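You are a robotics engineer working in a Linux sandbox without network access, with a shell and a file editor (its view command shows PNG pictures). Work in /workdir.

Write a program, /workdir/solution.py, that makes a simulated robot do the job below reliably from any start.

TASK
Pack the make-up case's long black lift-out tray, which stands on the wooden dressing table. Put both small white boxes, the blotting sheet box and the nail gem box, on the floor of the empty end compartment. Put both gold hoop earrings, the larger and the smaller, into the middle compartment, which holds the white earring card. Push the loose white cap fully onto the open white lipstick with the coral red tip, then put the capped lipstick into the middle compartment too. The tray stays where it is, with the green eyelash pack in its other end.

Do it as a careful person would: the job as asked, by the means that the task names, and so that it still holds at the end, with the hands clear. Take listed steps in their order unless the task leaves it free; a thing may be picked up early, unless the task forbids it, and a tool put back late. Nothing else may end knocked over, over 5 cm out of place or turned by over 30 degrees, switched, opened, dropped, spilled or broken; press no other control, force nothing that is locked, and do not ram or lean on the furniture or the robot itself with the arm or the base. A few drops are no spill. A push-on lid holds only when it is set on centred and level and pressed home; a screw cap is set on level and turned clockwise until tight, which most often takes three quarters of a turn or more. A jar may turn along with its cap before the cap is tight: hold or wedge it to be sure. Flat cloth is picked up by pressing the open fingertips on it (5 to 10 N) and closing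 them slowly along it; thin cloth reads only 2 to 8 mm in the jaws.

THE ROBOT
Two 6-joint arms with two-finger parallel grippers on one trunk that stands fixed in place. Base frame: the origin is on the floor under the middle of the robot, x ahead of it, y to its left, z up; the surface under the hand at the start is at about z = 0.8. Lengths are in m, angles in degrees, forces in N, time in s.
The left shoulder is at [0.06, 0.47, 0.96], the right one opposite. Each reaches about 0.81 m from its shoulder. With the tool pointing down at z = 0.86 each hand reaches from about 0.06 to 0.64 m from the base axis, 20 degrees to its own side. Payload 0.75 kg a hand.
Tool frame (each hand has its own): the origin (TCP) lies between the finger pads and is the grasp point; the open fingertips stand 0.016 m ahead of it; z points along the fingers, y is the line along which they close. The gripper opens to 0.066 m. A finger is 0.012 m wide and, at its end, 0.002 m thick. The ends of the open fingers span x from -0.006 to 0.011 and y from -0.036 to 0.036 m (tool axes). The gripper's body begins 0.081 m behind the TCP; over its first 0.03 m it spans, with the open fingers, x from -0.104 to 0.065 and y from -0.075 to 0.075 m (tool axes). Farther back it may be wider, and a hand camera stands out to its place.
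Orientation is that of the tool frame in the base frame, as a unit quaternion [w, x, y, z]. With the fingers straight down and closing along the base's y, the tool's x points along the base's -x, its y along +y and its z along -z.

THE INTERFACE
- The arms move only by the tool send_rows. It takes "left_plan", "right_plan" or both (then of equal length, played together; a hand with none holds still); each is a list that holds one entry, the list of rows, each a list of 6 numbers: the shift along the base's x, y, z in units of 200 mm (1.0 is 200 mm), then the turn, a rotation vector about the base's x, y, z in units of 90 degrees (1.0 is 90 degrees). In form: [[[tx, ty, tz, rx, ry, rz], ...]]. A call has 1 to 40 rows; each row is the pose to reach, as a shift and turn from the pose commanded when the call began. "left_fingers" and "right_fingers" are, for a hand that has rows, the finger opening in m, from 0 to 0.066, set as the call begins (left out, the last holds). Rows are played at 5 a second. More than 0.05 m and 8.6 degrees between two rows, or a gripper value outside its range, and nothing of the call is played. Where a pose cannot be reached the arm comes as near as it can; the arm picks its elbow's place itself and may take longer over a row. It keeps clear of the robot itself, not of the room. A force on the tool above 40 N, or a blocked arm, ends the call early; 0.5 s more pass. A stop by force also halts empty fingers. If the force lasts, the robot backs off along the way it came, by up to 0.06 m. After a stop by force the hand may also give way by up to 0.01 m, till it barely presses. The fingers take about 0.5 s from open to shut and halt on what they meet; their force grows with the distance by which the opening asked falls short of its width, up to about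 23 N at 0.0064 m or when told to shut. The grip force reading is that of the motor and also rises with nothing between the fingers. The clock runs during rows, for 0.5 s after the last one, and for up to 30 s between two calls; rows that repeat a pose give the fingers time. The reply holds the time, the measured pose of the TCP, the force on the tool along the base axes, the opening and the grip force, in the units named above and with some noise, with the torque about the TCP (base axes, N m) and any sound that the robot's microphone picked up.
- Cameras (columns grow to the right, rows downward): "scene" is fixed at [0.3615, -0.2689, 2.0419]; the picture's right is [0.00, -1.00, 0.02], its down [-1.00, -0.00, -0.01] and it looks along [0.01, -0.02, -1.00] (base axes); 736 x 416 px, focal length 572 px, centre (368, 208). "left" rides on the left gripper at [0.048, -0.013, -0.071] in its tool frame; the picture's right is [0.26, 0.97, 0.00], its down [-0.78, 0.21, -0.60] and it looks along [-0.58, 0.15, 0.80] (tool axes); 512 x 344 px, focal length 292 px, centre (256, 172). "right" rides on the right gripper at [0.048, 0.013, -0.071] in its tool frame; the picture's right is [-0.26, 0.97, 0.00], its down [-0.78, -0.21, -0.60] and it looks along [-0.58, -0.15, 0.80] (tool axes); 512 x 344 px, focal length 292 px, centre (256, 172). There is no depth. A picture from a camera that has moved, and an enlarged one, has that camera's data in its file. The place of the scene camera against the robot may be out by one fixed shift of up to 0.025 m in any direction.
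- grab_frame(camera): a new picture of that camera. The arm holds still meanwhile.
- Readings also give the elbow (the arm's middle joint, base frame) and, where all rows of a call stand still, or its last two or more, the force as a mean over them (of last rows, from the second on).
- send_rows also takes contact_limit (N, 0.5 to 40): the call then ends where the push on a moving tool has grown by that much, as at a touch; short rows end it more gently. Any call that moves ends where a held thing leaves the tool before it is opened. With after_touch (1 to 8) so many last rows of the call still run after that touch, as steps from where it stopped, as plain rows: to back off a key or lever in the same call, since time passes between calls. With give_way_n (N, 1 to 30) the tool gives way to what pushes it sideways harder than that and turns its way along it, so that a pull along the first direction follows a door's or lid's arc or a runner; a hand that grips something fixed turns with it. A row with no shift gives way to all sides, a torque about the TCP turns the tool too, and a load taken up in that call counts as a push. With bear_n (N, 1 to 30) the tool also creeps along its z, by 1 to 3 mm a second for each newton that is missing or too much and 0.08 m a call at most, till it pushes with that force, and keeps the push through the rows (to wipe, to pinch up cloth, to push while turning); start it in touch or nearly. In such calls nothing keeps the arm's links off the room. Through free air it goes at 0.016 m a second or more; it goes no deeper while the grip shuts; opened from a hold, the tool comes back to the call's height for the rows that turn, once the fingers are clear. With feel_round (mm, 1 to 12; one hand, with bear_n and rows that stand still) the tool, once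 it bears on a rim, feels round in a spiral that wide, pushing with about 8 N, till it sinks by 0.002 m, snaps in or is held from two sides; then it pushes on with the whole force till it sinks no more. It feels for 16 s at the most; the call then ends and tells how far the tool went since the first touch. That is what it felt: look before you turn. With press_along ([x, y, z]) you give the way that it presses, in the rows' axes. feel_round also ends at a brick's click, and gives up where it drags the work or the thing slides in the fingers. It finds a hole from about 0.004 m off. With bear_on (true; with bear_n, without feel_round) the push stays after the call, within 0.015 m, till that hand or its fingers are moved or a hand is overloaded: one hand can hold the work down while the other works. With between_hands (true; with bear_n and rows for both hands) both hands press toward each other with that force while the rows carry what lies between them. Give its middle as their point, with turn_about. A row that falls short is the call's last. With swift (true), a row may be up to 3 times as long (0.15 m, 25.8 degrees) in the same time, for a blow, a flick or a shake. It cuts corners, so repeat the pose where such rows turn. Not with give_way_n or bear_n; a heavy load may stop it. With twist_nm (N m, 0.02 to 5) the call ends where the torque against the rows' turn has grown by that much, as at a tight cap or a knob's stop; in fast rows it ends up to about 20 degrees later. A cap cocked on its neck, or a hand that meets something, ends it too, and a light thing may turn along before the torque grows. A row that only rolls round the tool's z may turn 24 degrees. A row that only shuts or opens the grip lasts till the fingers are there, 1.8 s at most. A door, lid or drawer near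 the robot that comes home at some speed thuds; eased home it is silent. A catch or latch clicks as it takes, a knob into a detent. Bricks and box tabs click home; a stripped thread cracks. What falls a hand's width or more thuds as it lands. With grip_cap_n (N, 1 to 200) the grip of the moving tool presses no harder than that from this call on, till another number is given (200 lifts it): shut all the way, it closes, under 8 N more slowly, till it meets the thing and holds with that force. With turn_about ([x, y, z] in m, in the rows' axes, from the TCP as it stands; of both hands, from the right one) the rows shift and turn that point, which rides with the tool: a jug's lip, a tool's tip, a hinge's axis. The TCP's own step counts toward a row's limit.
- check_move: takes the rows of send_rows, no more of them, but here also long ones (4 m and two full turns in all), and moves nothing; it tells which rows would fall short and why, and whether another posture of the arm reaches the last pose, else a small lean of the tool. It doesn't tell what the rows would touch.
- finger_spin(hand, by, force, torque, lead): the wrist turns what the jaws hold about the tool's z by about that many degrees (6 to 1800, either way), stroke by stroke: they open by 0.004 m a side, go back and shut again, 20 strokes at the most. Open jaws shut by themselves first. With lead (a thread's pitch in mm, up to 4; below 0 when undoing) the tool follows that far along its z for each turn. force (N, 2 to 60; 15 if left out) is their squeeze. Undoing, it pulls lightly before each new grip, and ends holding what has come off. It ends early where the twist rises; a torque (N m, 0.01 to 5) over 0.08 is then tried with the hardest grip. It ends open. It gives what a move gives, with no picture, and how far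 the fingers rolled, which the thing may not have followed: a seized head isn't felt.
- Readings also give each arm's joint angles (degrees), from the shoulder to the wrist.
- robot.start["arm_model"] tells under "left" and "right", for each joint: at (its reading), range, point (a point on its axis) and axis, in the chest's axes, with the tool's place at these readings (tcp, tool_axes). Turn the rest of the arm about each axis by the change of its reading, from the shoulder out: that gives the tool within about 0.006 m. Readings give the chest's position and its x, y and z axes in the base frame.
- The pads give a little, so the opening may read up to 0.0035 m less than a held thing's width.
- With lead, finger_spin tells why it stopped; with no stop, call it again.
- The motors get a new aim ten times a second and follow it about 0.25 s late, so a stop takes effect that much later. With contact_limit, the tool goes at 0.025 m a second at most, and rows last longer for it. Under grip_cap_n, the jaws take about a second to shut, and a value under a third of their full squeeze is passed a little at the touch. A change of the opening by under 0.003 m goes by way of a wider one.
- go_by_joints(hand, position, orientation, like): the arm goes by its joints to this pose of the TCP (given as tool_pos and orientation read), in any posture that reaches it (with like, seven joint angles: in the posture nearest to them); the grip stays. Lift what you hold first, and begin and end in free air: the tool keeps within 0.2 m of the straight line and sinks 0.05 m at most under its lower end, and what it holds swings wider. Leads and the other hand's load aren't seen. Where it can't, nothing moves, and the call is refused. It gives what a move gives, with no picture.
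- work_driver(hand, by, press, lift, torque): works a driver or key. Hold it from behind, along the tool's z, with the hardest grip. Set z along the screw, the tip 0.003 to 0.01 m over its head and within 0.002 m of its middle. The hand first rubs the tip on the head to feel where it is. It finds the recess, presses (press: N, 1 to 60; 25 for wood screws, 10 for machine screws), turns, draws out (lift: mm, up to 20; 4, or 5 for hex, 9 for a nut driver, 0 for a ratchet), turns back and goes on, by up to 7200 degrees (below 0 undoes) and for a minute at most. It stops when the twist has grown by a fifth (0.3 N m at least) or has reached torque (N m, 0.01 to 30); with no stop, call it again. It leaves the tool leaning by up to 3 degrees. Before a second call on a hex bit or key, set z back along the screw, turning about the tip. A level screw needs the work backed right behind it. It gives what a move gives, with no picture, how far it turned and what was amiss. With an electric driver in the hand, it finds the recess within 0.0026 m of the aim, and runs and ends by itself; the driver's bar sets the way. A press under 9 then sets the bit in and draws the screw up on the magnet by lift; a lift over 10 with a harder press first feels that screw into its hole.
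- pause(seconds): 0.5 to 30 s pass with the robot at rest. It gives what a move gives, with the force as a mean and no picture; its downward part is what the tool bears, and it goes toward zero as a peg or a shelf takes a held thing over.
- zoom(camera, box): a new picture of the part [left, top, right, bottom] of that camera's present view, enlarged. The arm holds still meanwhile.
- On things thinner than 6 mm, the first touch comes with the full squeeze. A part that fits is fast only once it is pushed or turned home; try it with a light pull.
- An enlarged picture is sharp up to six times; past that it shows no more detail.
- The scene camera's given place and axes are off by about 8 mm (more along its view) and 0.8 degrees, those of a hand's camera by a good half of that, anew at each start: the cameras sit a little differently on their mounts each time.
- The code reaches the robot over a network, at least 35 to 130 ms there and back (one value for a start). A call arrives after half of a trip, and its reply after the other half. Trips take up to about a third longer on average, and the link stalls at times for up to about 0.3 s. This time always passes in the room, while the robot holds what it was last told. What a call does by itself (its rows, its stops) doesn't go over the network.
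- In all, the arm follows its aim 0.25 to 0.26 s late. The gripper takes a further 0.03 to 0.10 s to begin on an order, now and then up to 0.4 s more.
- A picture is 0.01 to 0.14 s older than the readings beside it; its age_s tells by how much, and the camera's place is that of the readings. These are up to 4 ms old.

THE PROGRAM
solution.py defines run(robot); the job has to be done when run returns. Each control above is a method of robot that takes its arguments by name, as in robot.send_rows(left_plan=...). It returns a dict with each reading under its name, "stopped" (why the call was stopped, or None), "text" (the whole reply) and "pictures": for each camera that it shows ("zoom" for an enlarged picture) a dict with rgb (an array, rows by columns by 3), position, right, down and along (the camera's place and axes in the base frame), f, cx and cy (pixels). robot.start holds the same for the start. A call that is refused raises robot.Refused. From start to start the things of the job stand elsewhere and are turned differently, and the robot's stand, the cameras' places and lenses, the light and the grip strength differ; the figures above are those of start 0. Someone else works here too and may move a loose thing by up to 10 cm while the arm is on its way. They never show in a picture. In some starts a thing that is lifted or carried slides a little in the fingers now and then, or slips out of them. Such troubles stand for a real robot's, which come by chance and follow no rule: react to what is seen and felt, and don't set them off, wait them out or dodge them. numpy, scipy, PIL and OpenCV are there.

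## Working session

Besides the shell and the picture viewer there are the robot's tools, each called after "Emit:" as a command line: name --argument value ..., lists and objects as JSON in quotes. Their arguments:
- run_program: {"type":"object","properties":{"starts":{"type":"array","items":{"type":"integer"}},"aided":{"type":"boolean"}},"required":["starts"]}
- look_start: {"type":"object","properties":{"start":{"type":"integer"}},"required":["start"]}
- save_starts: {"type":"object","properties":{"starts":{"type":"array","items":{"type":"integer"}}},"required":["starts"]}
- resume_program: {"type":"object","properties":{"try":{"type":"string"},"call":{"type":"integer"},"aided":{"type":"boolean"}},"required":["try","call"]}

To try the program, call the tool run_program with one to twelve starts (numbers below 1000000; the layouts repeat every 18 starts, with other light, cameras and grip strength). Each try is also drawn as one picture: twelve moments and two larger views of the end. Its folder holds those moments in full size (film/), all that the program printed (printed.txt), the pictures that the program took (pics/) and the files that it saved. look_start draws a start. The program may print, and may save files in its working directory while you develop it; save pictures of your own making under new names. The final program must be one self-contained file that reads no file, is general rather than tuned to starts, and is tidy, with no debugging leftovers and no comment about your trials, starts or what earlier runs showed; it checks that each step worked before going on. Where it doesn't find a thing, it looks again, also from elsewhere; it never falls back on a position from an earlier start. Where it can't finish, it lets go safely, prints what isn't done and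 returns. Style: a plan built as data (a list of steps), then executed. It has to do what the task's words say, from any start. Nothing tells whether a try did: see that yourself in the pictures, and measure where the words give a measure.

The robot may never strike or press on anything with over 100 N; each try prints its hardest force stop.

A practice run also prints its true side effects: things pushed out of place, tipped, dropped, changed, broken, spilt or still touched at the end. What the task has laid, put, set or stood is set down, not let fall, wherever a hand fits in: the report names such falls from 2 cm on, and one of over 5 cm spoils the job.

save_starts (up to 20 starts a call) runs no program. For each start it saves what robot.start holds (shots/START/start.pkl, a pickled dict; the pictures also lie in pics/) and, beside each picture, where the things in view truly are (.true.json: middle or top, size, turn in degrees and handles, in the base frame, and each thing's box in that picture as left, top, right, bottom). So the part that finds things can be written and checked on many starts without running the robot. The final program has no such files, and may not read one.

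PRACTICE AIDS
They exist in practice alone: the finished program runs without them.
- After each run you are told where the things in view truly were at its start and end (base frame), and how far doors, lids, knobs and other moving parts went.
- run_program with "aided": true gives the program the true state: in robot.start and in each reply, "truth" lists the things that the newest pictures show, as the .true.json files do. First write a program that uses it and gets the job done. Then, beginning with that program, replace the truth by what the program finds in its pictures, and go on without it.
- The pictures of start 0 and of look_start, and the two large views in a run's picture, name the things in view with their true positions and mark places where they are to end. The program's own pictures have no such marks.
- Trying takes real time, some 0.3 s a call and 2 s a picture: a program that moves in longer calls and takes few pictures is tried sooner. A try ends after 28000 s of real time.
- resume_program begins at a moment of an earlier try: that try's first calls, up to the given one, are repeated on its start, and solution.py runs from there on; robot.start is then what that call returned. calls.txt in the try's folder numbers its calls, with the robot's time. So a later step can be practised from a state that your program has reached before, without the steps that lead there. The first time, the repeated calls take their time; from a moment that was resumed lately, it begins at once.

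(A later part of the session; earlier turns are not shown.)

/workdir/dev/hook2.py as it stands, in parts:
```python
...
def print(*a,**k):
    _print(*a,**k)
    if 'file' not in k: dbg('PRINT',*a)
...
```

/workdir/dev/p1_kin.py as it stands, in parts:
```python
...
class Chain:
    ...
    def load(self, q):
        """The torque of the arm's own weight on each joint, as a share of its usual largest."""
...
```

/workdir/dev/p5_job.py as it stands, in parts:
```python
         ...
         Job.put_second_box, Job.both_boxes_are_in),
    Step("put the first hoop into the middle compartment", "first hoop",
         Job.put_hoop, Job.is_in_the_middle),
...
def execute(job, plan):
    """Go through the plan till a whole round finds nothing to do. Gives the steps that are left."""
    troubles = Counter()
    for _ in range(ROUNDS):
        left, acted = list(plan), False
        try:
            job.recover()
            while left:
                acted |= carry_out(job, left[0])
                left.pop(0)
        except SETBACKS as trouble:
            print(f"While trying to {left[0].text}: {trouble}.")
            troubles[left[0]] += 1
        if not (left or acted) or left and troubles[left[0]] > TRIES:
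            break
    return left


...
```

```bash
cd /workdir/dev; cat hook.py hook2.py; cat build.sh; cat off.py | head -80; ls
```

```text
import pickle, time, os
class Proxy:
    def __init__(s,robot):
        s.r=robot; s.start=robot.start; s.Refused=robot.Refused; s.log=[('start',{},robot.start)]; s.T={}; s.t=0; s.n=0; s.note(robot.start)
    def note(s,r):
        s.t=r.get('time',s.t)
        for t in r.get('truth',[]): s.T[t['name'] if t['name']!='hoop earring' else 'hoop%d'%round(t['size'][0]*1000)]=t
    def __getattr__(s,n):
        def f(**k):
            r=getattr(s.r,n)(**k); s.n+=1; s.note(r)
            if 'pictures' in r and r['pictures']:
                s.log.append((n,k,dict(r,pictures={c:dict(d,rgb=cv2.imencode('.jpg',d['rgb'][...,::-1],[1,97])[1]) for c,d in r['pictures'].items()})))
            else: s.log.append((n,k,r))
            if r['stopped']: dbg('STOP',r['stopped'])
            for l in r.get('text','').split('\n'):
                if 'sound' in l.lower() or 'heard' in l.lower() or 'click' in l.lower(): dbg('SOUND',l)
            return r
        return f
PX=None
def dbg(*a):
    with open('debug.txt','a') as f: print('[%d %.0f]'%(PX.n,PX.t),*a,file=f)
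def mm(v): return (np.array(v)*1e3).round(1)
def overlay(pic,shape,pose,name):
    im=pic.rgb.clip(0,255).astype('u1')[...,::-1].copy(); im[pic.hidden>0,0]=120
    for u in pic.pixels(transform(pic.seen_from(pose),pic.outline(shape,pose)[0])):
        if abs(u).max()<5000: cv2.circle(im,(int(u[0]*16),int(u[1]*16)),8,(0,255,0),-1,cv2.LINE_AA,4)
    cv2.putText(im,name,(3,14),0,.5,(0,255,255),1); cv2.imwrite('ov_%04d_%s.jpg'%(PX.n,name.split(' q')[0].replace(' ','_')),im)
_fit=Picture.fit
def fit(s,*a,**k):
    r=_fit(s,*a,**k); Picture.last=r; return r
Picture.fit=fit
_obs=Thing.observe
def observe(s,pic,least=0.55,guess=None):
    b=pic.seen_from(s.pose()); r=_obs(s,pic,least,guess); g=Picture.last
    dbg('  obs',pic.camera,s.name,'OK' if r else 'NO','%.2f/%.2f'%(g.matched,g.in_view),'moved',mm(place_of(inverse(b)@pic.seen_from(s.pose()))),'at',mm(s.place()))
    if s.name not in('tray','earring card') or not r: overlay(pic,s.shape,s.pose() if r else g.pose,'%s q%.2f'%(s.name,g.quality))
    return r
Thing.observe=observe
def traced(cls,*names):
    for n in names:
        def w(s,*a,_f=getattr(cls,n),_n=n,**k):
            dbg(_n,*[getattr(x,'name',getattr(x,'side',x if isinstance(x,str) else '')) for x in a])
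            try: return _f(s,*a,**k)
            except Trouble as e: dbg('TROUBLE in',_n,e); raise
        setattr(cls,n,w)
traced(Workplace,'survey','find_tray','calibrate','search','search_tumbled')
def hooked(main):
    def run(robot):
        global PX
        PX=robot=Proxy(robot); np.set_printoptions(precision=2,suppress=True,linewidth=170); t0=time.process_time()
        try: main(robot)
        finally: pickle.dump(robot.log,open('log.pkl','wb')); dbg('cpu',time.process_time()-t0)
    return run

TN={'first box':['blotting sheet box','nail gem box'],'second box':['blotting sheet box','nail gem box'],'first hoop':['hoop60','hoop62'],'second hoop':['hoop60','hoop62'],'cap':['lipstick cap'],'lipstick':['lipstick'],'tray':['lift-out tray'],'earring card':['earring card']}
def truth_of(name,place):
    c=[PX.T[n] for n in TN[name] if n in PX.T]
    return min(c,key=lambda t: norm(np.array(t['centre'][:2])-place[:2])) if c else None
def tdiff(name,pose,h=0):
    p=transform(pose,np.array([[0,0,h]]))[0]; t=truth_of(name,p)
    return '' if t is None else 'err %s tyaw %.0f yaw %.0f ttilt %s'%(mm(p-t['centre']),t.get('yaw',0),yaw_of(pose)/DEG,t.get('tilt'))
def observe(s,pic,least=0.55,guess=None):
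    b=pic.seen_from(s.pose()); r=_obs(s,pic,least,guess); g=Picture.last
    dbg('  obs',pic.camera,s.name,'OK' if r else 'NO','%.2f/%.2f'%(g.matched,g.in_view),'moved',mm(place_of(inverse(b)@pic.seen_from(s.pose()))),'at',mm(s.place()),tdiff(s.name,s.pose(),s.shape.size[2]/2),'lean %.0f'%(lean_of(s.pose())/DEG))
    if s.name!='earring card' or not r: overlay(pic,s.shape,s.pose() if r else g.pose,'%s q%.2f'%(s.name,g.quality))
    return r
Thing.observe=observe
def wrap(cls,name,after):
    f=getattr(cls,name)
    def w(s,*a,**k):
        r=f(s,*a,**k); after(s,r,*a,**k); return r
    setattr(cls,name,w)
def missed(tag):
    def f(arm,r,pose,*a,**k): d=difference(pose,arm.pose()); dbg('   ',tag,mm(d[:3]),(d[3:]/DEG).round(1),'z',mm(arm.pose()[2,3]),'F',arm.reply[arm.side+'_contact_force'])
    return f
wrap(Arm,'lower',missed('lower')); wrap(Arm,'settle',missed('settle'))
wrap(Arm,'set_fingers',lambda a,r,o,*q: dbg('    fingers',o,'->',a.opening,a.reply[a.side+'_finger_force'],'z',mm(a.pose()[2,3])))
wrap(Arm,'press',lambda a,r,f: dbg('    press',f,mm(place_of(a.pose())),'F',a.reply[a.side+'_contact_force']))
wrap(Hands,'choose',lambda s,r,t,*a: dbg('  choose',t.name,r and (r[0].side,'lean %.0f'%(np.sign(r[3][2,0])*lean_of(r[3])/DEG),r[0].chain.joints(t.pose()@r[2]@r[3])/DEG)))
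wrap(Job,'lies_in',lambda s,r,t,c: t.known and dbg('  in',t.name,r,mm(place_of(s.in_tray(t))),'%.1f'%(yaw_of(s.in_tray(t))/DEG)))
wrap(Workplace,'hand_picture',lambda s,r,*a,**k: setattr(Picture,'latest',r))
wrap(Workplace,'sightings',lambda s,r,t,p,lo,hi,*a: hi[0]-lo[0]>.04 and dbg('  sightings',t.name,p.camera,[('%.2f/%.2f'%(g.matched,g.in_view),*mm(place_of(g.pose)).round().tolist()) for g in r[:3]]))
def report_held(s,arm,r,tag):
    pic=Picture.latest; sh=arm.held.shape.held_at(arm.hold); h=inverse(arm.pose())@r.pose@arm.hold; d=untwist(h@inverse(arm.hold)); t=truth_of(arm.held.name,place_of(arm.pose()))
    dbg('  '+tag,arm.held.name,'%.2f/%.2f'%(r.matched,r.in_view),'slid',mm(d[:3]),(d[3:]/DEG).round(1),'open',arm.opening,'| nominal',tdiff(arm.held.name,arm.pose()@arm.hold,arm.held.shape.size[2]/2),'tilt',t and t['tilt'],'vs %.0f'%(lean_of(arm.pose()@arm.hold)/DEG))
    overlay(pic,sh,r.pose,'held q%.2f'%r.quality)
_sh=Hands.see_held
def see_held(s,arm):
    r=_sh(s,arm); report_held(s,arm,r,'held'); return r
Hands.see_held=see_held
_ch=Hands.check_hold
def check_hold(s,arm):
    t=truth_of(arm.held.name,place_of(arm.pose())); dbg('  hold',arm.held.name,arm.opening,tdiff(arm.held.name,arm.pose()@arm.hold,arm.held.shape.size[2]/2),'tilt',t and t['tilt'],'vs %.0f'%(lean_of(arm.pose()@arm.hold)/DEG))
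    _ch(s,arm)
Hands.check_hold=check_hold
_slide=Arm.slide
def slide(s,pose,pace=.5):
    r=_slide(s,pose,pace); PX.log[-1][1]['miss']=difference(pose,s.pose()); return r
Arm.slide=slide
traced(Hands,'pick_up','put_in_tray','recover','let_go'); traced(Job,'measure')
_co=carry_out
def carry_out(job,step):
    dbg('=== STEP',step.text); r=_co(job,step); dbg('=== done'); return r
_print=print
def print(*a,**k):
    _print(*a,**k)
    if 'file' not in k: dbg('PRINT',*a)
run=hooked(run)
_look=Workplace.hand_picture
def hand_picture(s,arm,data,q=None,**k):
    p=_look(s,arm,data,q,**k)
    if data is not arm.first_picture and q is None:
        PX.log[-1][1]['meta']=dict(cam=p.locate(),hand=arm.pose(),opening=arm.opening,hold=arm.hold,held=arm.held and arm.held.name,things={t.name:t.pose() for t in [s.tray,s.card,*s.things.values()] if t.known},case=s.case,truth=dict(PX.T))
    return p
Workplace.hand_picture=hand_picture

_sf=Workplace.study_fingers
def study_fingers(s,arm,shots):
    r=_sf(s,arm,shots); dbg('  fingers',arm.side,r,'%.2f'%Picture.last.quality,mm(s.estimate[arm.side][13:16])); return r
Workplace.study_fingers=study_fingers

def ring_truth(job,arm,tag):
    t=truth_of(arm.held.name,place_of(arm.pose())); tr=PX.T.get('lift-out tray')
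    if not (t and tr): return
    T=shift(*tr['centre'][:2],TABLE)@turn(2,yaw_of(job.tray.pose()))
    dbg('   RING',tag,'in tray',mm(transform(inverse(T),np.array([t['centre']]))[0]),'tilt',t['tilt'],'tips',mm(place_of(inverse(job.tray.pose())@arm.pose())),'open',arm.opening,'inhand',mm(arm.pose()[:3,:3].T@(transform(job.tray.pose()@inverse(T),np.array([t['centre']]))[0]-place_of(arm.pose()@arm.hold@shift(z=.0013)))))
JOB=[]
wrap(Workplace,'__init__',lambda s,r,*a: JOB.append(s))
wrap(Job,'way_to_rest',lambda s,r,arm,*a: dbg('  way',r and [mm(place_of(inverse(s.tray.pose())@h@arm.hold)) for h in r]))
_sf2=Arm.set_fingers
def sf2(a,*x):
    if a.held and 'hoop' in a.held.name: ring_truth(JOB[0],a,'before')
    _sf2(a,*x)
    if a.held and 'hoop' in a.held.name: ring_truth(JOB[0],a,'fingers %s'%(x,))
Arm.set_fingers=sf2

_rc=refine_case
def refine_case(pics,case):
    r=_rc(pics,case); dbg('  CASE',mm(place_of(case)[:2]),'%.1f'%(yaw_of(case)/DEG),'->',mm(place_of(r)[:2]),'%.1f'%(yaw_of(r)/DEG),'scores',np.array([p.scores(CASE_PANELS,r[None])[0] for p in pics])); return r
WAYS=[]
_fo=Arm.follow
def follow(a,postures,pace=1.0):
    WAYS.append((a,np.array(postures),a.opening,a.calibrated,PX.n)); _fo(a,postures,pace); WAYS.append((a,a.q[None],a.opening,a.calibrated,PX.n))
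Arm.follow=follow
def clearances(job):
    out={}
    for a,Q,o,cal,n in WAYS:
        if not a.calibrated: continue
        c,r=hand_spheres(o); g=min((job.case_block().distance(transform(a.pose(q),c))-r).min() for q in Q)
        out[a.side,cal]=min(out.get((a.side,cal),(9,0)),(round(g*1e3),n)) if (a.side,cal) in out else (round(g*1e3),n)
    dbg('CLEARANCE',out)
wrap(Hands,'withdraw',lambda s,r: clearances(s))
wrap(Hands,'best_goal',lambda s,r,arm,site,*a: dbg('  goal',arm.held.name,mm(place_of(r)),'tips to card',mm(s.card.block().distance(place_of(site.pose()@r@inverse(arm.hold))))))
_ro=Arm.route
def route(a,goal,blocks,cargo):
    P=_ro(a,goal,blocks,cargo); X=a.chain.pose(np.r_[[a.q],P])[:,0,3]; o=X[[0,-1]].min()-X.min()
    if a.held and o>.03: dbg('  OVER',a.held.name,mm([o,X.min()]))
    return P
Arm.route=route
#!/bin/bash
# build.sh [extra parts...]
cd /workdir/dev; cat p1_kin.py p2_arm.py p3_see.py p4_world.py $(ls p5_job.py 2>/dev/null) "$@" > ../solution.py; python -m py_compile ../solution.py && wc -l ../solution.py
"""offline helpers: load parts, replay logged pictures"""
from scipy.optimize import least_squares
import sys,pickle,time,glob; sys.path.insert(0,'/workdir/dev')
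exec(''.join(open(f'/workdir/dev/{p}.py').read() for p in('p1_kin','p2_arm','p3_see','p4_world')))
np.set_printoptions(precision=2,suppress=True,linewidth=190)
def tname(t): return t['name'] if t['name']!='hoop earring' else 'hoop%d'%round(t['size'][0]*1000)
def tpose(t,z=TABLE): return shift(t['centre'][0],t['centre'][1],z)@turn(2,t['yaw']*DEG)
def loadrun(run):
    L=pickle.load(open(f'/workdir/runs/{run}/log.pkl','rb')); T={}; P=[]; tag=''; last=L[0][2]
    for n,k,r,*_ in L:
        for t in r.get('truth',[]): T.setdefault(tname(t),t)
        if n=='tag': tag=k
        if 'left_opening' in r: last=r
        if n in('grab_frame','zoom'): P.append((tag,k['camera'],n=='zoom',list(r['pictures'].values())[0],last))
    class R: start=L[0][2]
    return R,T,P
def draw(pic,shape,pose,im=None,col=(0,255,0)):
    if im is None:
        im=pic.rgb.clip(0,255).astype('u1')[...,::-1].copy(); im[pic.hidden>0,0]=120
    pts=pic.outline(shape,pose)[0] if shape.solids else shape.probes.mean(1)
    for u in pic.pixels(transform(pic.seen_from(pose),pts)):
        if abs(u).max()<5000: cv2.circle(im,(int(u[0]*16),int(u[1]*16)),8,col,-1,cv2.LINE_AA,4)
    return im
def sheet(ims,n,name='/tmp/m1.png',size=(512,344)):
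    ims=[cv2.resize(i,size,interpolation=cv2.INTER_AREA) for i in ims]; ims+=[ims[0]*0]*(-len(ims)%n)
    cv2.imwrite(name,np.vstack([np.hstack(ims[i:i+n]) for i in range(0,len(ims),n)]))
def handpic(arm,data,opening=None):
    q=arm.chain.joints(camera_pose(data)@inverse(arm.given_mount))
    p=Picture(arm.side,data,lambda: arm.pose(q)@arm.mount()); p.q=q
    if opening is not None:
        for sd in(1,-1): p.hide(arm.pose(q),finger_body(opening,sd,[0,.06]))
    return p
def scenepic(est,data):
    g=camera_pose(data); return Picture('scene',data,lambda: g@twist(est['scene']))
def fitfingers(a,D):
    pic=Picture(a.side,dict(D[0],rgb=np.max([d['rgb'] for d in D],0)),a.mount); N=np.diag(np.r_[[.0001]*3,[.1*DEG]*3]**2); pr=lambda: inverse(a.mount())
    for i in range(3):
        s=pic.track(fingers_shape(OPEN),np.eye(4),np.linalg.cholesky(a.estimate.doubt(pr,[a.side],N)))
        if s.matched>.6: a.estimate.update(pr,[a.side],N,pic.seen_from(s.pose),s.covariance); return
    print('no fingers')
SH={'blotting sheet box':BOX_SHAPE,'nail gem box':BOX_SHAPE,'hoop60':HOOP_SHAPE,'hoop62':HOOP_SHAPE,'lipstick cap':CAP_SHAPE,'lipstick':LIPSTICK_SHAPE}
def calib(run,h,n=8,verbose=True):
    R,T,P=loadrun(run); est=Filter(); a=Arm(R,h,est); D=[p[3] for p in P if p[1]==h and p[0] in('cal','') and not p[2]][:n]
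    if len(D)<6: return None
    tray=Thing('tray',TRAY_SHAPE,est); card=Thing('card',CARD_SHAPE,est); tray.assume(tpose(T['lift-out tray']),.02); card.assume(tpose(T['earring card'],TABLE+.003),.02)
    fitfingers(a,D); out=''
    for d in D:
        pic=handpic(a,d,OPEN); b=inverse(tray.pose())@a.pose(pic.q); ok=tray.observe(pic); pic.blocks=tray_walls(tray.pose()); ok2=card.observe(pic)
        out+=' %.2f/%.2f:%.1f'%(tray.sighting.quality,card.sighting.quality,norm(difference(b,inverse(tray.pose())@a.pose(pic.q))[:3])*1e3)
    if verbose: print(run,h,out)
    return a,tray,card,T,P
def logpics(run):
    L=pickle.load(open(f'/workdir/runs/{run}/log.pkl','rb')); P={}
    for i,(n,k,r) in enumerate(L):
        if n in('grab_frame','zoom'):
            d=dict(list(r['pictures'].values())[0]); d['rgb']=cv2.imdecode(d['rgb'],1)[...,::-1].copy(); d['camera']=k['camera']; d['meta']=k.get('meta'); d['truth']=r.get('truth'); P[i]=d
    return P
def metapic(d,hide_held=False):
    m=d['meta']; p=Picture(d['camera'],d,lambda: m['cam'],.002)
    for sd in(1,-1): p.hide(m['hand'],finger_body(m['opening'],sd,[0,.06]))
    p.blocks=tray_walls(m['things']['tray']@shift(z=-TRIM_HEIGHT/2)); return p
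base0.py
build.sh
cal0.py
cal1.py
ed.py
fake.py
fric0.py
fric1.py
fric2.py
gather.py
hook.py
hook0.py
hook2.py
mkfall.py
mkset.py
off.py
p1_kin.py
p2_arm.py
p3_see.py
p4_world.py
p5_job.py
sh.py
sim.py
sim2.sh
t_101.py
t_101b.py
t_101c.py
t_cal2.py
t_cal3.py
t_cal4.py
t_cal5.py
t_case.py
t_case2.py
t_case3.py
t_case4.py
t_case5.py
t_cp.py
t_cp2.py
t_desc.py
t_dim.py
t_end.py
t_f3.py
t_fall.py
t_fing.py
t_fing2.py
t_force.py
t_fuzz.py
t_held.py
t_k.py
t_look.py
t_mov.py
t_plan0.py
t_plan1.py
t_reach.py
t_reg.py
t_ring.py
t_scene.py
t_see0.py
t_show.py
t_sl.py
t_sl2.py
t_slip.py
t_st.py
t_w1.py
truth.py
v.py
x_cap.py
x_deep.py
x_drop.py
x_hoop.py
x_inj.py
x_res.py
```

```bash
cd /workdir/dev; sed -n 1,75p p1_kin.py; grep -n "^def \|^class \|    def " p1_kin.py | sed -n 1,60p | cut -c1-110; cat p2_arm.py | sed -n '/^def hand_spheres/,/^class Arm/p'; cat x_drop.py x_res.py | head -70
```

```text
"""Pack the make-up tray: two boxes, two hoop earrings and the capped lipstick.

The arms' readings are off by some millimetres and degrees, so each arm first calibrates
itself on the earring card and on its own fingertips. Things are found by fitting their known
shapes to the pictures. The job is the list PLAN at the end of this file; each of its steps is
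checked by eye before the next one begins.

Lengths are in m and angles in radians, unless a name or a comment says otherwise. A pose is
a 4 x 4 matrix. The pose of a hand has the tool's axes and lies between the fingertips.
"""
import functools
import itertools
from collections import Counter
from contextlib import suppress
from dataclasses import dataclass, field, replace

import cv2
import numpy as np
from scipy.optimize import differential_evolution
from scipy.spatial.transform import Rotation

DEG = np.pi / 180

# ----------------------------------------------------------------------------- measures

TABLE = 0.8
TRAY_OUTER = np.array([0.356, 0.143])
TRAY_INNER = np.array([0.347, 0.134])
TRAY_HEIGHT = 0.052
FLOOR_LEVEL = 0.003
FLOOR = TABLE + FLOOR_LEVEL
TRIM_HEIGHT = 0.005
COMPARTMENT = np.array([0.108, 0.134])
COMPARTMENT_PITCH = 0.119
END, MIDDLE = -COMPARTMENT_PITCH, 0.0    # along the tray, whose x axis points to the eyelashes
CASE = np.array([0.38, 0.278, 0.455])
CASE_FRAME = 0.022
CARD = np.array([0.056, 0.066, 0.001])
BOX = np.array([0.074, 0.05, 0.022])
HOOP_RADIUS, HOOP_WIRE = 0.0282, 0.0026
CAP_RADIUS, CAP_HEIGHT = 0.0106, 0.0466
BASE_RADIUS, BASE_HEIGHT = 0.0106, 0.0265
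SLEEVE_RADIUS, SLEEVE_TOP = 0.0075, 0.0457
BULLET_RADIUS, BULLET_SHOULDER, BULLET_TOP = 0.0059, 0.0583, 0.067

OPEN = 0.066
FULL_SQUEEZE, CARTON_SQUEEZE = 200, 17   # N
TIP = np.array([0.0025, 0.0, 0.016])     # the middle of the fingertips, in the tool frame
FINGER_WIDTH, FINGER_END = 0.012, 0.0015
FINGER_FLARE, FINGER_TAPER = 0.36, 0.42  # growth of half width and thickness with the length


class Trouble(Exception):
    """A step did not go as planned."""


# ----------------------------------------------------------------------------- poses

def turn(axis, angle):
    """Poses turned about the axis 0, 1 or 2."""
    angle = np.asarray(angle, float)
    pose = np.tile(np.eye(4), angle.shape + (1, 1))
    i, j = (axis + 1) % 3, (axis + 2) % 3
    pose[..., i, i] = pose[..., j, j] = np.cos(angle)
    pose[..., j, i], pose[..., i, j] = np.sin(angle), -np.sin(angle)
    return pose


def shift(x=0.0, y=0.0, z=0.0):
    """Poses that are only shifted."""
    offset = np.stack(np.broadcast_arrays(x, y, z), -1)
    pose = np.tile(np.eye(4), offset.shape[:-1] + (1, 1))
    pose[..., :3, 3] = offset
    return pose

53:class Trouble(Exception):
59:def turn(axis, angle):
69:def shift(x=0.0, y=0.0, z=0.0):
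77:def twist(motion):
85:def inverse(pose):
89:def transform(pose, points):
93:def place_of(pose):
97:def yaw_of(pose):
101:def upright(pose, height):
106:def difference(a, b):
112:def untwist(pose):
116:def lean_of(pose):
121:def products(*batches):
129:def grid(*values):
134:def norm(vectors):
138:def nearest(places, clouds):
150:class Chain:
156:    def __init__(self, model, chest):
163:    def frames(self, q):
170:    def pose(self, q):
173:    def joints(self, pose):
188:    def allows(self, q):
191:    def load(self, q):
197:        def torque(frame, axis, mass):
208:def finger_outline(opening, side, lengths):
218:def hand_spheres(opening):
236:class Block:
242:    def distance(self, points):
246:    def cuts(self, eye, points):
254:def room(chain, q, opening, blocks, cargo=None):
256:    def share(gap, berth):
275:def strain(chain, poses, opening, blocks, lift=0.0, cargo=None):

def experiment(robot):
    job=Job(robot); job.find_tray(); arm=job.arms[1]; job.calibrate(arm); cap,lip=job.things['cap'],job.things['lipstick']
    rng=np.random.default_rng(int(abs(robot.start['left_tool_pos'][0])*1e4)+int(abs(robot.start['right_contact_force'][0])*10))
    job.search(lip); job.search(cap)
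    for i in range(4):
        job.pick_up(cap,job.choose(cap,lip,shift(z=BASE_HEIGHT)@YAWS))
        goal=shift(*((lip.place()-cap.place())*.5*[1,1,0]))@arm.pose()
        ps=arm.line(arm.q,arm.posture(goal)); arm.follow(ps,1.0,right_fingers=.03); job.note_loss(arm); arm.set_fingers(OPEN); robot.pause(seconds=3); job.look(arm)
        t=PX.T['lipstick cap']; dbg('LANDED',t,'from',cap.place(),arm.sounds)
        if t['tilt']>20 or t['centre'][2]<.7: break
        job.search(cap)
    job.survey(); t=PX.T['lipstick cap']; dbg('LANDED',t); p=np.r_[t['centre'][:2],TABLE]
    if t['centre'][2]<.7: return
    shun=[]
    for k in range(7):
        shun.append(job.go_and_see([arm],views(p,[.12] if k<2 else [.08,.1],LEANS*(1 if k<2 else 1.6)),p+circle(.03,.01,8),shun).q); job.look(arm,None if k<2 else p+[0,0,.01]); dbg('PIC',k,PX.T['lipstick cap']['centre'])
run=hooked(experiment)

def experiment(robot):
    st=robot.start; st['pictures']=dict(st.get('pictures') or {})
    for c in('left','right'): st['pictures'][c]=shot(robot,c)
    job=Job(robot); job.get_ready()
    hs=[job.things[n] for n in('first hoop','second hoop')]; at=np.array([.6,.2,.8])
    h=min(hs,key=lambda t: norm(t.place()-at) if t.known else .2)
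    h.assume(shift(*at),.004); h.fallen=True
    left=execute(job,PLAN[3:5]); job.withdraw(); print('left',len(left))
run=hooked(experiment)
```

```bash
cd /workdir/dev; sed -n '200,300p' p1_kin.py; sed -n '/^class Arm/,$p' p2_arm.py | sed -n '/def send/,$p'
```

```text
        return np.array([0.0,
                         (torque(shoulder, 1, hand_mass) + torque(shoulder, 1, fore_mass)) / 0.9,
                         (torque(elbow @ turn(2, -q[3]), 1, (hand_mass + fore_mass) / 2)) / 0.25,
                         torque(elbow, 2, hand_mass) / 0.05,
                         torque(wrist, 1, hand_mass) / 0.05,
                         torque(wrist, 2, hand_mass) / 0.02])


def finger_outline(opening, side, lengths):
    """The four edges of a finger, at these lengths from its end, in the hand's frame."""
    d = np.asarray(lengths)[:, None]
    half_width = np.minimum(FINGER_WIDTH / 2 + FINGER_FLARE * d, 0.032)
    thickness = np.minimum(FINGER_END + FINGER_TAPER * d, 0.026)
    x = half_width * [1, 1, -1, -1]
    y = side * (opening / 2 + thickness * [1, 0, 0, 1] + 0.09 * d * [0, 1, 1, 0])
    return np.stack(np.broadcast_arrays(x, y, -d), -1).reshape(-1, 3)


def hand_spheres(opening):
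    """Centres and radii that cover the fingers, their rail, the cameras and the wrist."""
    lengths = np.r_[np.arange(0, 0.066, 0.005), 0.075, 0.09]
    parts = [(finger_outline(opening, side, lengths), 0.0) for side in (1, -1)]
    parts += [
        (np.stack(grid([-0.018, 0.013], np.linspace(-0.063, 0.063, 7), [-0.105]), -1), 0.017),
        (np.stack(grid([0.05], [-0.013, 0.013], [-0.1]), -1), 0.016),
        (np.stack(grid([-0.097, -0.06], [-0.01, 0.01], [-0.13]), -1), 0.028),
        (np.stack(grid([-0.005], [0.0], [-0.15, -0.18, -0.215]), -1), 0.042),
    ]
    return (np.concatenate([centres for centres, _ in parts]),
            np.concatenate([np.full(len(centres), radius) for centres, radius in parts]))


TIGHT_BERTH, WIDE_BERTH = (0.0, 0.008), (0.006, 0.02)


@dataclass
class Block:
    """An obstacle: a cuboid round a pose, with the least and the wanted distance from it."""
    pose: np.ndarray
    size: np.ndarray
    berth: tuple = WIDE_BERTH

    def distance(self, points):
        outside = np.abs((points - place_of(self.pose)) @ self.pose[:3, :3]) - self.size / 2
        return norm(np.maximum(outside, 0)) + np.minimum(outside.max(-1), 0)

    def cuts(self, eye, points):
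        """Whether the block lies between the eye and each point."""
        eye, points = ((p - place_of(self.pose)) @ self.pose[:3, :3] for p in (eye, points))
        shares = [(side * self.size / 2 - eye) / (points - eye + 1e-12) for side in (1, -1)]
        enter, leave = np.minimum(*shares).max(-1), np.maximum(*shares).min(-1)
        return (enter < leave) & (enter < 0.99) & (leave > 0)


def room(chain, q, opening, blocks, cargo=None):
    """Each posture's room to each block and to the table: 0 is the least, 1 all that is wanted."""
    def share(gap, berth):
        return np.minimum((gap - berth[0]) / (berth[1] - berth[0]), 1)

    _, elbow, wrist, hand = chain.frames(q)
    centres, radii = hand_spheres(opening)
    if cargo is not None:
        centres, radii = np.r_[centres, cargo], np.r_[radii, np.zeros(len(cargo))]
    shares = np.linspace(0, 0.85, 6)[:, None]
    forearm = place_of(elbow)[:, None] * (1 - shares) + place_of(wrist)[:, None] * shares
    points = np.concatenate([transform(hand, centres), forearm], 1)
    radii = np.r_[radii, np.full(len(shares), 0.035)]
    rooms = np.ones((len(q), len(blocks) + 1))
    rooms[:, -1] = share((points[..., 2] - radii - TABLE)[:, radii > 0].min(1), WIDE_BERTH)
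    for index, block in enumerate(blocks):
        near = block.distance(place_of(hand)) < (0.55 if block.size[2] > 0.1 else 0.17)
        rooms[near, index] = share((block.distance(points[near]) - radii).min(1), block.berth)
    return rooms


def strain(chain, poses, opening, blocks, lift=0.0, cargo=None):
    """How awkward it is to come down by `lift` to each pose; infinite where it can't be done."""
    q, above = chain.joints(poses), chain.joints(shift(z=lift) @ poses)
    cost = np.full(len(poses), np.inf)
    usable = chain.allows(q) & chain.allows(above) & (np.abs(q - above).max(-1) < 1.0)
    if usable.any():
        q, above = q[usable], above[usable]
        free = room(chain, q, opening, blocks, cargo).min(1)
        cost[usable] = (np.where(free < 0, np.inf, 4 * (1 - free) ** 2)
                        + (lean_of(poses[usable]) / (25 * DEG)) ** 2
                        + (np.maximum(42 * DEG - above[:, 2], 0) / (14 * DEG)) ** 2
                        + (np.maximum(35 * DEG - q[:, 4], 0) / (15 * DEG)) ** 2
                        + (q[:, 3] / (70 * DEG)) ** 2
                        + 0.3 * (q[:, 5] / (150 * DEG)) ** 2)
    return cost
    def send(self, rows, **options):
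        options[self.side + "_plan"] = [(np.array(rows) / self.ROW_UNITS).tolist()]
        try:
            self.read(self.robot.send_rows(**options))
        except self.robot.Refused as refusal:
            raise Trouble(f"a move was refused ({refusal})") from refusal

    def set_fingers(self, opening, squeeze=FULL_SQUEEZE):
        before = self.q
        self.send(np.zeros((1, 6)), grip_cap_n=squeeze, **{self.side + "_fingers": float(opening)})
        self.slack = np.clip(self.slack - (self.q - before) / self.play(before), -1, 1)

    def play(self, q):
        return self.friction * (self.PLAY + self.PLAY_BY_LOAD * np.abs(self.chain.load(q)))

    def aim(self, q, slack):
        return q + slack * self.play(q) - self.SAG_BY_LOAD * self.chain.load(q)

    def stations(self, postures):
        """The postures without their slightest changes, each with the slack that it leaves."""
        stations = [(self.q, self.slack)]
        for posture in postures:
            q, slack = stations[-1]
            moving = np.abs(posture - q) > self.STILL
            stations.append((np.where(moving, posture, q),
                             np.where(moving, np.sign(posture - q), slack)))
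        return stations

    def paced(self, motions, pace):
        """Rows along the motions that begin and end gently."""
        motions = np.r_[np.zeros((1, 6)), motions]
        steps = np.diff(motions, axis=0)
        lengths = np.maximum(norm(steps[:, :3]) / self.ROW_SHIFT,
                             norm(steps[:, 3:]) / self.ROW_TURN)
        way = np.r_[0, np.cumsum(lengths + 1e-9)]
        shares = np.r_[0.5, np.ones(max(0, int(np.ceil(way[-1] / pace - 1.25)))), 0.5, 0.25]
        marks = np.cumsum(shares) / shares.sum() * way[-1]
        return np.stack([np.interp(marks, way, column) for column in motions.T], -1)

    def learn_play(self, before, q, slack):
        pushed, short = q != before, (q - self.q) / self.play(q)
        if np.abs(q - before).max() < 5 * DEG:
            turned_back = pushed & (self.slack * slack < 0)
            growth = 1 + 0.15 * turned_back * short * slack
            self.friction = np.clip(self.friction * growth, 0.7, 1.7)
            stuck = pushed & ((self.q - before) * slack < 0.3 * np.abs(q - before))
            slack = np.where(pushed, np.where(stuck, 0.85, 1) * slack,
                             np.clip(slack + short, -1, 1))
        self.slack = slack

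    def follow(self, postures, pace=1.0):
        """Move through the postures."""
        while len(postures):
            before, stations = self.q, self.stations(postures)
            tools = self.chain.pose(np.array([self.aim(*s) for s in stations])) @ shift(*-TIP)
            motions = difference(tools[0], tools[1:])
            count = max(1, np.logical_and.accumulate(norm(motions[:, 3:]) < 150 * DEG).sum())
            while len(rows := self.paced(motions[:count], pace)) > 40:
                count, pace = (count * 3 // 4, pace) if count > 1 else (1, pace * 1.3)
            self.send(rows)
            if self.reply["stopped"]:
                self.slack = np.zeros(6)
                raise Trouble(self.reply["stopped"])
            self.learn_play(before, *stations[count])
            postures = postures[count:]

    def line(self, start, end, spacing=0.02):
        """Postures that lead the fingertips straight from one posture to another."""
        ends = place_of(self.chain.pose(np.array([start, end])))
        count = 1 + int(max(norm(ends[1] - ends[0]) / spacing, np.abs(end - start).max() / 0.15))
        poses = self.chain.pose(np.linspace(start, end, count + 1)[1:])
        poses[:, :3, 3] = np.linspace(*ends, count + 1)[1:]
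        return self.chain.joints(poses)

    def slide(self, pose, pace=0.5):
        """Go straight to a pose nearby."""
        postures = self.line(self.q, self.posture(pose), 0.005)
        if np.abs(np.diff(np.r_[[self.q], postures], axis=0)).max() > 0.5:
            raise Trouble("the wrist would have to swing round")
        self.follow(postures, pace)

    def rise(self, height):
        self.slide(shift(z=height) @ self.pose())

    def lower(self, pose):
        """Go down in short stages till there or held up. Gives the height that is left."""
        left = self.pose()[2, 3] - pose[2, 3]
        for height in np.linspace(left, 0, 2 + int(abs(left) / self.STAGE))[1:]:
            self.slide(shift(z=height) @ pose, 0.3)
            left = self.pose()[2, 3] - pose[2, 3]
            if left - height > self.STAGE / 2:
                break
        if (leaning := left - height - self.TOUCH) > 0.001:
            self.send(np.outer([0.5, 1], [0, 0, leaning, 0, 0, 0]))
        return left

    def press(self, force):
        """Push straight down with about this force in N, and ease off again."""
        nudged = self.chain.pose(self.q + 1e-4 * np.eye(6))
        rises = (nudged - self.chain.pose(self.q))[:, 2, 3] / 1e-4
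        forces = np.interp(np.arange(15), [0, 5, 10, 14], [0, force, force, 0])
        tools = self.chain.pose(self.q - np.outer(forces, rises / self.STIFFNESS)) @ shift(*-TIP)
        self.send(difference(tools[0], tools[1:]))

    def settle(self, pose, within=0.001, height_within=0.002, rounds=5):
        """Correct the hand's miss of a pose till it is small, with as few joints as will do."""
        for _ in range(rounds):
            miss = difference(self.pose(), pose)
            if abs(miss[2]) > height_within or norm(miss[:2]) > 0.003 or norm(miss[3:]) > 1.2 * DEG:
                self.slide(pose)
            elif norm(miss[:2]) > within:
                wrist = np.eye(6)[3:5]
                slopes = place_of(self.chain.pose(self.q + 1e-4 * wrist) - self.chain.pose(self.q))
                turns = np.linalg.lstsq(slopes[:, :2].T / 1e-4, miss[:2], rcond=0.2)[0]
                self.follow([self.q + 0.9 * turns @ wrist])
            else:
                return

    def retreats(self, q):
        """Postures with the hand drawn up, back and aside from a posture."""
        pose, waist = self.chain.pose(q), shift(*self.chain.shoulder)
        reach = place_of(pose)[:2] - self.chain.shoulder[:2]
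        back = -np.r_[np.outer([0, 0.07, 0.15, 0.25], reach / norm(reach)), [[0.05, 0], [0.1, 0]]]
        rise = max(0.01, TABLE + 0.11 - self.pose(q)[2, 3])
        swings = waist @ turn(2, np.array([0, -14, 14]) * DEG) @ inverse(waist)
        postures = self.chain.joints(products(swings, shift(*back.T, rise), pose))
        return [q] + list(postures[self.chain.allows(postures)])

    def route(self, goal, blocks, cargo):
        """The best of many ways to a posture: short, and with room to the blocks.

        A load is kept over the table: if possible, no nearer to its edge than at either end.
        """
        def cost(way):
            ahead = self.chain.pose(way)[:, 0, 3]
            overhang = ahead[[0, -1]].min() - ahead.min() if self.held else 0
            return norm(np.diff(way, axis=0)).sum() + 30 * overhang + 400 * overhang**2

        @functools.cache
        def leg(start, end):
            postures = self.line(np.array(start), np.array(end))
            smooth = np.abs(np.diff(np.r_[[start], postures], axis=0)).max() < 0.4
            free = room(self.chain, postures, self.opening, blocks, cargo).min(0)
            return postures, np.where(smooth, free, -np.inf)

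        wanted = room(self.chain, np.array([self.q, goal]), self.opening, blocks, cargo).min(0)
        ways = [np.array([self.q, first, last, goal])
                for first in self.retreats(self.q) for last in self.retreats(goal)]
        best, least = None, np.inf
        for way in sorted(ways, key=cost):
            if cost(way) >= least:
                break
            legs = [leg(tuple(a), tuple(b)) for a, b in zip(way, way[1:]) if (a != b).any()]
            free = np.min([free for _, free in legs], 0)
            total = cost(way) + 16 * max(0, (wanted - free).max()) ** 2
            if np.all(free > np.minimum(0, wanted - 0.15)) and total < least:
                best, least = np.concatenate([postures for postures, _ in legs]), total
        if best is None:
            raise Trouble("there is no free way for the arm")
        return best

    def travel(self, pose, blocks):
        cargo = transform(self.hold, self.held.shape.vertices) if self.held else None
        self.follow(self.route(self.posture(pose), blocks, cargo))


def camera_pose(data):
    """The pose that is given with a picture."""
    pose = shift(*data["position"])
    axes = np.stack([data["right"], data["down"], data["along"]], 1)
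    pose[:3, :3] = Rotation.from_matrix(axes).as_matrix()
    return pose


def shot(robot, camera, box=None):
    """The data of a new picture, or of the enlarged part of one."""
    if box is None:
        return robot.grab_frame(camera=camera)["pictures"][camera]
    return robot.zoom(camera=camera, box=[int(round(edge)) for edge in box])["pictures"]["zoom"]
```

```bash
cd /workdir/runs; for d in 03[0-9]_* 04[0-9]_*; do if [ -s $d/printed.txt ] && grep -qv "The tray is packed" $d/printed.txt; then echo "== $d"; sed 's/While trying to //; s/; the commanded pose is now the measured one//; s/ into the middle compartment//g; s/stopped in row [0-9]* //' $d/printed.txt | cut -c1-110 | head -8; fi; done; ls -d 03[0-9]_* 04[0-9]_* | cut -c1-3 | uniq -c | tr '\n' ' '; grep -n "^YAWS\|^DOWN" ../dev/*.py | head
```

```text
== 030_start29
put the first box into the end compartment: the first box isn't seen where it was.
The tray is packed.
== 030_start34
put the second hoop: (left hand): the held thing left the tool.
put the second hoop: (left hand): the held thing left the tool.
The tray is packed.
== 030_start36
put the first hoop: (right hand): the held thing left the tool.
The tray is packed.
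== 030_start39
put the second hoop: the second hoop isn't in the hand.
put the second hoop: (left hand): the held thing left the tool.
put the capped lipstick: the hand can't bring the lipstick to its place.
The tray is packed.
== 030_start46
put the second hoop: (right hand): the held thing left the tool.
The tray is packed.
== 031_start101
push the first box aside: the fingers met something behind the first box.
put the second hoop: the second hoop isn't in the hand.
The tray is packed.
== 031_start104
put the first box into the end compartment: the first box isn't seen where it was.
The tray is packed.
== 031_start106
put the second box into the end compartment: the second box isn't seen where it was.
The tray is packed.
== 031_start107
put the first hoop: (left hand): the held thing left the tool.
The tray is packed.
== 032_start101
put the second hoop: the second hoop isn't seen where it was.
put the second hoop: no hand can take the second hoop to its place.
put the second hoop: no hand can take the second hoop to its place.
put the second hoop: no hand can take the second hoop to its place.
put the second hoop: no hand can take the second hoop to its place.
Not done: put the second hoop; push the cap onto the lipstick; put the capped lipstick
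== 034_start22
put the first hoop: (right hand): the force on the tool passed its limit at 40 N (the readings are from after 
== 034_start26
put the second hoop: the second hoop isn't seen where it was.
== 034_start30
put the first hoop: the first hoop isn't seen where it was.
== 034_start32
put the first hoop: the fingers met something on the way down to the first hoop.
== 034_start35
put the first hoop: (left hand): the held thing left the tool.
== 035_start111
put the second hoop: (left hand): the held thing left the tool.
put the second hoop: (left hand): the held thing left the tool.
put the capped lipstick: the hand can't bring the lipstick to its place.
The tray is packed.
== 035_start112
push the first box aside: the first box isn't seen where it was.
The tray is packed.
== 035_start113
put the first hoop: the first hoop isn't seen where it was.
The tray is packed.
== 035_start114
put the first box into the end compartment: the first box isn't seen where it was.
The tray is packed.
== 035_start115
put the first hoop: (left hand): the held thing left the tool.
The tray is packed.
== 035_start117
put the second hoop: the fingers missed the second hoop.
The tray is packed.
== 035_start118
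put the first hoop: (right hand): the held thing left the tool.
put the first hoop: (right hand): the held thing left the tool.
The tray is packed.
== 035_start119
put the first hoop: the first hoop isn't seen where it was.
put the first hoop: (left hand): the held thing left the tool.
Traceback (most recent call last):
  File "solution.py", line 1881, in run
== 036_start119
Traceback (most recent call last):
  File "solution.py", line 1940, in run
    try: main(robot)
         ~~~~^^^^^^^
== 037_start119
left 0
== 038_start120
put the first hoop: (right hand): the held thing left the tool.
put the second hoop: (left hand): the held thing left the tool.
The tray is packed.
== 038_start123
push the first box aside: the first box isn't seen where it was.
put the first hoop: (right hand): the held thing left the tool.
put the first hoop: (right hand): the held thing left the tool.
put the second hoop: (left hand): the held thing left the tool.
The tray is packed.
== 038_start128
push the first box aside: the first box isn't seen where it was.
The tray is packed.
== 038_start129
put the capped lipstick: the hand can't bring the lipstick to its place.
The tray is packed.
== 039_start130
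put the first box into the end compartment: the first box isn't seen where it was.
The tray is packed.
== 039_start134
put the first box into the end compartment: the first box isn't seen where it was.
The tray is packed.
== 039_start136
push the first box aside: the first box isn't seen where it was.
The tray is packed.
== 039_start137
put the first hoop: the first hoop isn't seen where it was.
The tray is packed.
== 040_start22
put the second box into the end compartment: the hand can't bring the second box to its place.
put the second box into the end compartment: the hand can't bring the second box to its place.
put the second box into the end compartment: the hand can't bring the second box to its place.
The tray is packed.
== 040_start23
put the second box into the end compartment: the second box isn't seen where it was.
The tray is packed.
== 040_start25
put the first hoop: the first hoop isn't in the hand.
The tray is packed.
== 040_start35
put the first hoop: (left hand): the held thing left the tool.
put the first hoop: the first hoop can't be found.
put the first hoop: the first hoop can't be found.
put the first hoop: the first hoop can't be found.
put the first hoop: the first hoop can't be found.
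Not done: put the first hoop; put the second hoop; push the cap onto the lipstick; put the capped lipstick
== 040_start46
put the first box into the end compartment: the first box isn't seen where it was.
The tray is packed.
== 041_start110
put the second hoop: there is no free way for the arm.
The tray is packed.
== 041_start123
put the first hoop: (left hand): the held thing left the tool.
The tray is packed.
== 041_start22
put the first hoop: (right hand): the held thing left the tool.
The tray is packed.
== 042_start144
put the second box into the end compartment: the second box isn't seen where it was.
The tray is packed.
== 042_start146
put the first hoop: (right hand): the held thing left the tool.
put the first hoop: (right hand): the held thing left the tool.
put the first hoop: the first hoop can't be found.
put the first hoop: the first hoop can't be found.
put the first hoop: the first hoop can't be found.
Not done: put the first hoop; put the second hoop; push the cap onto the lipstick; put the capped lipstick
== 042_start147
push the first box aside: the first box isn't seen where it was.
put the capped lipstick: the hand can't bring the lipstick to its place.
The tray is packed.
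== 042_start148
put the second hoop: the fingers met something on the way down to the second hoop.
The tray is packed.
     10 030      10 031       1 032       8 034      10 035       1 036       1 037      10 038      10 039       8 040       7 041      10 042 ../dev/base0.py:4:DOWN=np.array([[-1,0,0],[0,1,0],[0,0,-1.]])
../dev/p1_kin.py:144:DOWN = turn(1, np.pi)
../dev/p1_kin.py:145:YAWS = turn(2, np.arange(24) * 15 * DEG)
```

```bash
cd /workdir; python3 - <<'E'
import json,glob,numpy as np
for s in range(18):
    f=glob.glob(f'shots/{s}/pics/*scene*.true.json')
    if not f: print(s,'none'); continue
    T=json.load(open(f[0])); T=T if isinstance(T,list) else T.get('things',T)
    D={}
    for t in T: D.setdefault(t['name'],[]).append(t)
    if s==0: print(list(D))
    tr=D['lift-out tray'][0]; cs=[v[0] for k,v in D.items() if 'case' in k]
    c=cs[0] if cs else None
    print(s,'tray',tr['centre'][:2],round(tr['yaw']),'case',c and (c['centre'][:2],round(c['yaw']),c['size']),'hoops',[h['centre'][:2] for h in D.get('hoop earring',[])])
E
```

```text
['blotting sheet box', 'lift-out tray card compartment', 'nail gem box', 'hoop earring', 'lift-out tray jewellery compartment', 'lipstick', 'lift-out tray', 'earring card', 'false eyelash pack', 'straightener switch', 'lipstick cap', 'hair straightener plug', 'hair straightener cord', 'hair straightener', 'straightener arm']
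0 tray [0.334, -0.379] 96 case None hoops [[0.447, -0.719], [0.614, -0.264]]Traceback (most recent call last):
  File "<stdin>", line 11, in <module>
KeyError: 'yaw'
```

```bash
cd /workdir/dev; cat x_inj.py; cat mkfall.py | head -30; sed -n 1,40p t_fall.py; cat /workdir/runs/034_start*/debug.txt | grep -i "LANDED\|INJ" | head -40 | cut -c1-200
```

```text
_pu=Hands.pick_up; DROPS=Counter(); RNG=None
def pick_up(job,thing,choice):
    global RNG
    arm=_pu(job,thing,choice); st=job.robot.start
    if RNG is None: RNG=np.random.default_rng(int(abs(st['left_tool_pos'][0])*1e4)+int(abs(st['right_contact_force'][0])*10)+5)
    if thing.shape is HOOP_SHAPE and DROPS[thing.name]<2:
        DROPS[thing.name]+=1
        for _ in range(40):
            goals=shift(RNG.uniform(-.2,.2),RNG.uniform(-.065,.065),.06)@YAWS
            try: g=job.best_goal(arm,job.tray,goals); break
            except Trouble: pass
        job.travel(arm,shift(z=.04)@job.tray.pose()@g@inverse(arm.hold))
        arm.set_fingers(.02); arm.set_fingers(0); dbg('INJECT',mm(place_of(g))); job.check_hold(arm)
    return arm
Hands.pick_up=pick_up
from off import *
import re
S=[]
for d in sorted(glob.glob('/workdir/runs/019_*')):
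    run=d.split('/')[-1]; P=logpics(run); cur=None
    for l in open(d+'/debug.txt'):
        n=int(re.match(r'\[(\d+)',l)[1])
        if 'LANDED' in l: cur=dict(run=run,call=int(l.split('LANDED ')[1].split()[0]),truth=eval(l[l.index('{'):]),pics=[],scene=[P[i] for i in range(n-4,n+1)]); S.append(cur)
        if 'PIC' in l: cur['pics'].append(P[n])
for s in S:
    for d in s['pics']+s['scene']: d['rgb']=cv2.imencode('.jpg',d['rgb'][...,::-1],[1,97])[1]
pickle.dump(S,open('/tmp/fall.pkl','wb')); print(len(S))
ims=[]
for i,s in enumerate(S):
    d=dict(s['pics'][0]); d['rgb']=cv2.imdecode(d['rgb'],1)[...,::-1]; p=metapic(d); u=p.pixels(transform(inverse(p.locate()),np.array([s['truth']['centre']])))[0].astype(int)
    im=cv2.copyMakeBorder(d['rgb'][...,::-1].copy(),100,100,100,100,0)[u[1]+20:u[1]+180,u[0]+20:u[0]+180]; im=cv2.resize(im,(240,240),interpolation=cv2.INTER_CUBIC)
    cv2.putText(im,'%d t%d'%(i,s['truth']['tilt']),(3,14),0,.5,(255,255,0),1); ims.append(im)
sheet(ims,5,'/tmp/s.png',(240,240))
from off import *
S=pickle.load(open('/tmp/fall.pkl','rb')); rng=np.random.default_rng(int(sys.argv[1])); K=int(sys.argv[2]); ims=[]
for i,s in enumerate(S):
    P=[]
    for d in s['pics'][:K]:
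        d=dict(d); d['rgb']=cv2.imdecode(d['rgb'],1)[...,::-1]; P.append(metapic(d))
    m=d['meta']; t=s['truth']; c=np.array(t['centre']); off=place_of(m['things']['tray'])[:2]-np.array(m['truth']['lift-out tray']['centre'][:2]); c[:2]+=off
    tw=[np.array(v['centre'])+np.r_[off,0] for k,v in m['truth'].items() if k.startswith('hoop') and k!=tname(t)]
    t0=time.time(); pose=find_tumbled(P,HOOP_SHAPE,c+rng.uniform(-.04,.04,3),lambda p: np.min([norm(p-w) for w in tw]+[np.ones(len(p))],0)>.012)
    G=[p.fit(HOOP_SHAPE,pose,np.diag([.002,.002,.002,.05,.05,0])) for p in P]
    dirs=np.array([(place_of(p.locate())-c)/norm(place_of(p.locate())-c) for p in P])
    print(i,'err',((place_of(pose)+pose[:3,2]*.0013-c)*1e3).round(1),'tilt %.0f/%d'%(lean_of(pose)/DEG,t['tilt']),'scores',np.array([p.scores(HOOP_SHAPE,pose[None])[0] for p in P]),'q',np.array([g.quality for g in G]),'parallax %.0f'%(np.arccos((dirs@dirs.T).min())/DEG),'%.0fs'%(time.time()-t0),flush=True)
```

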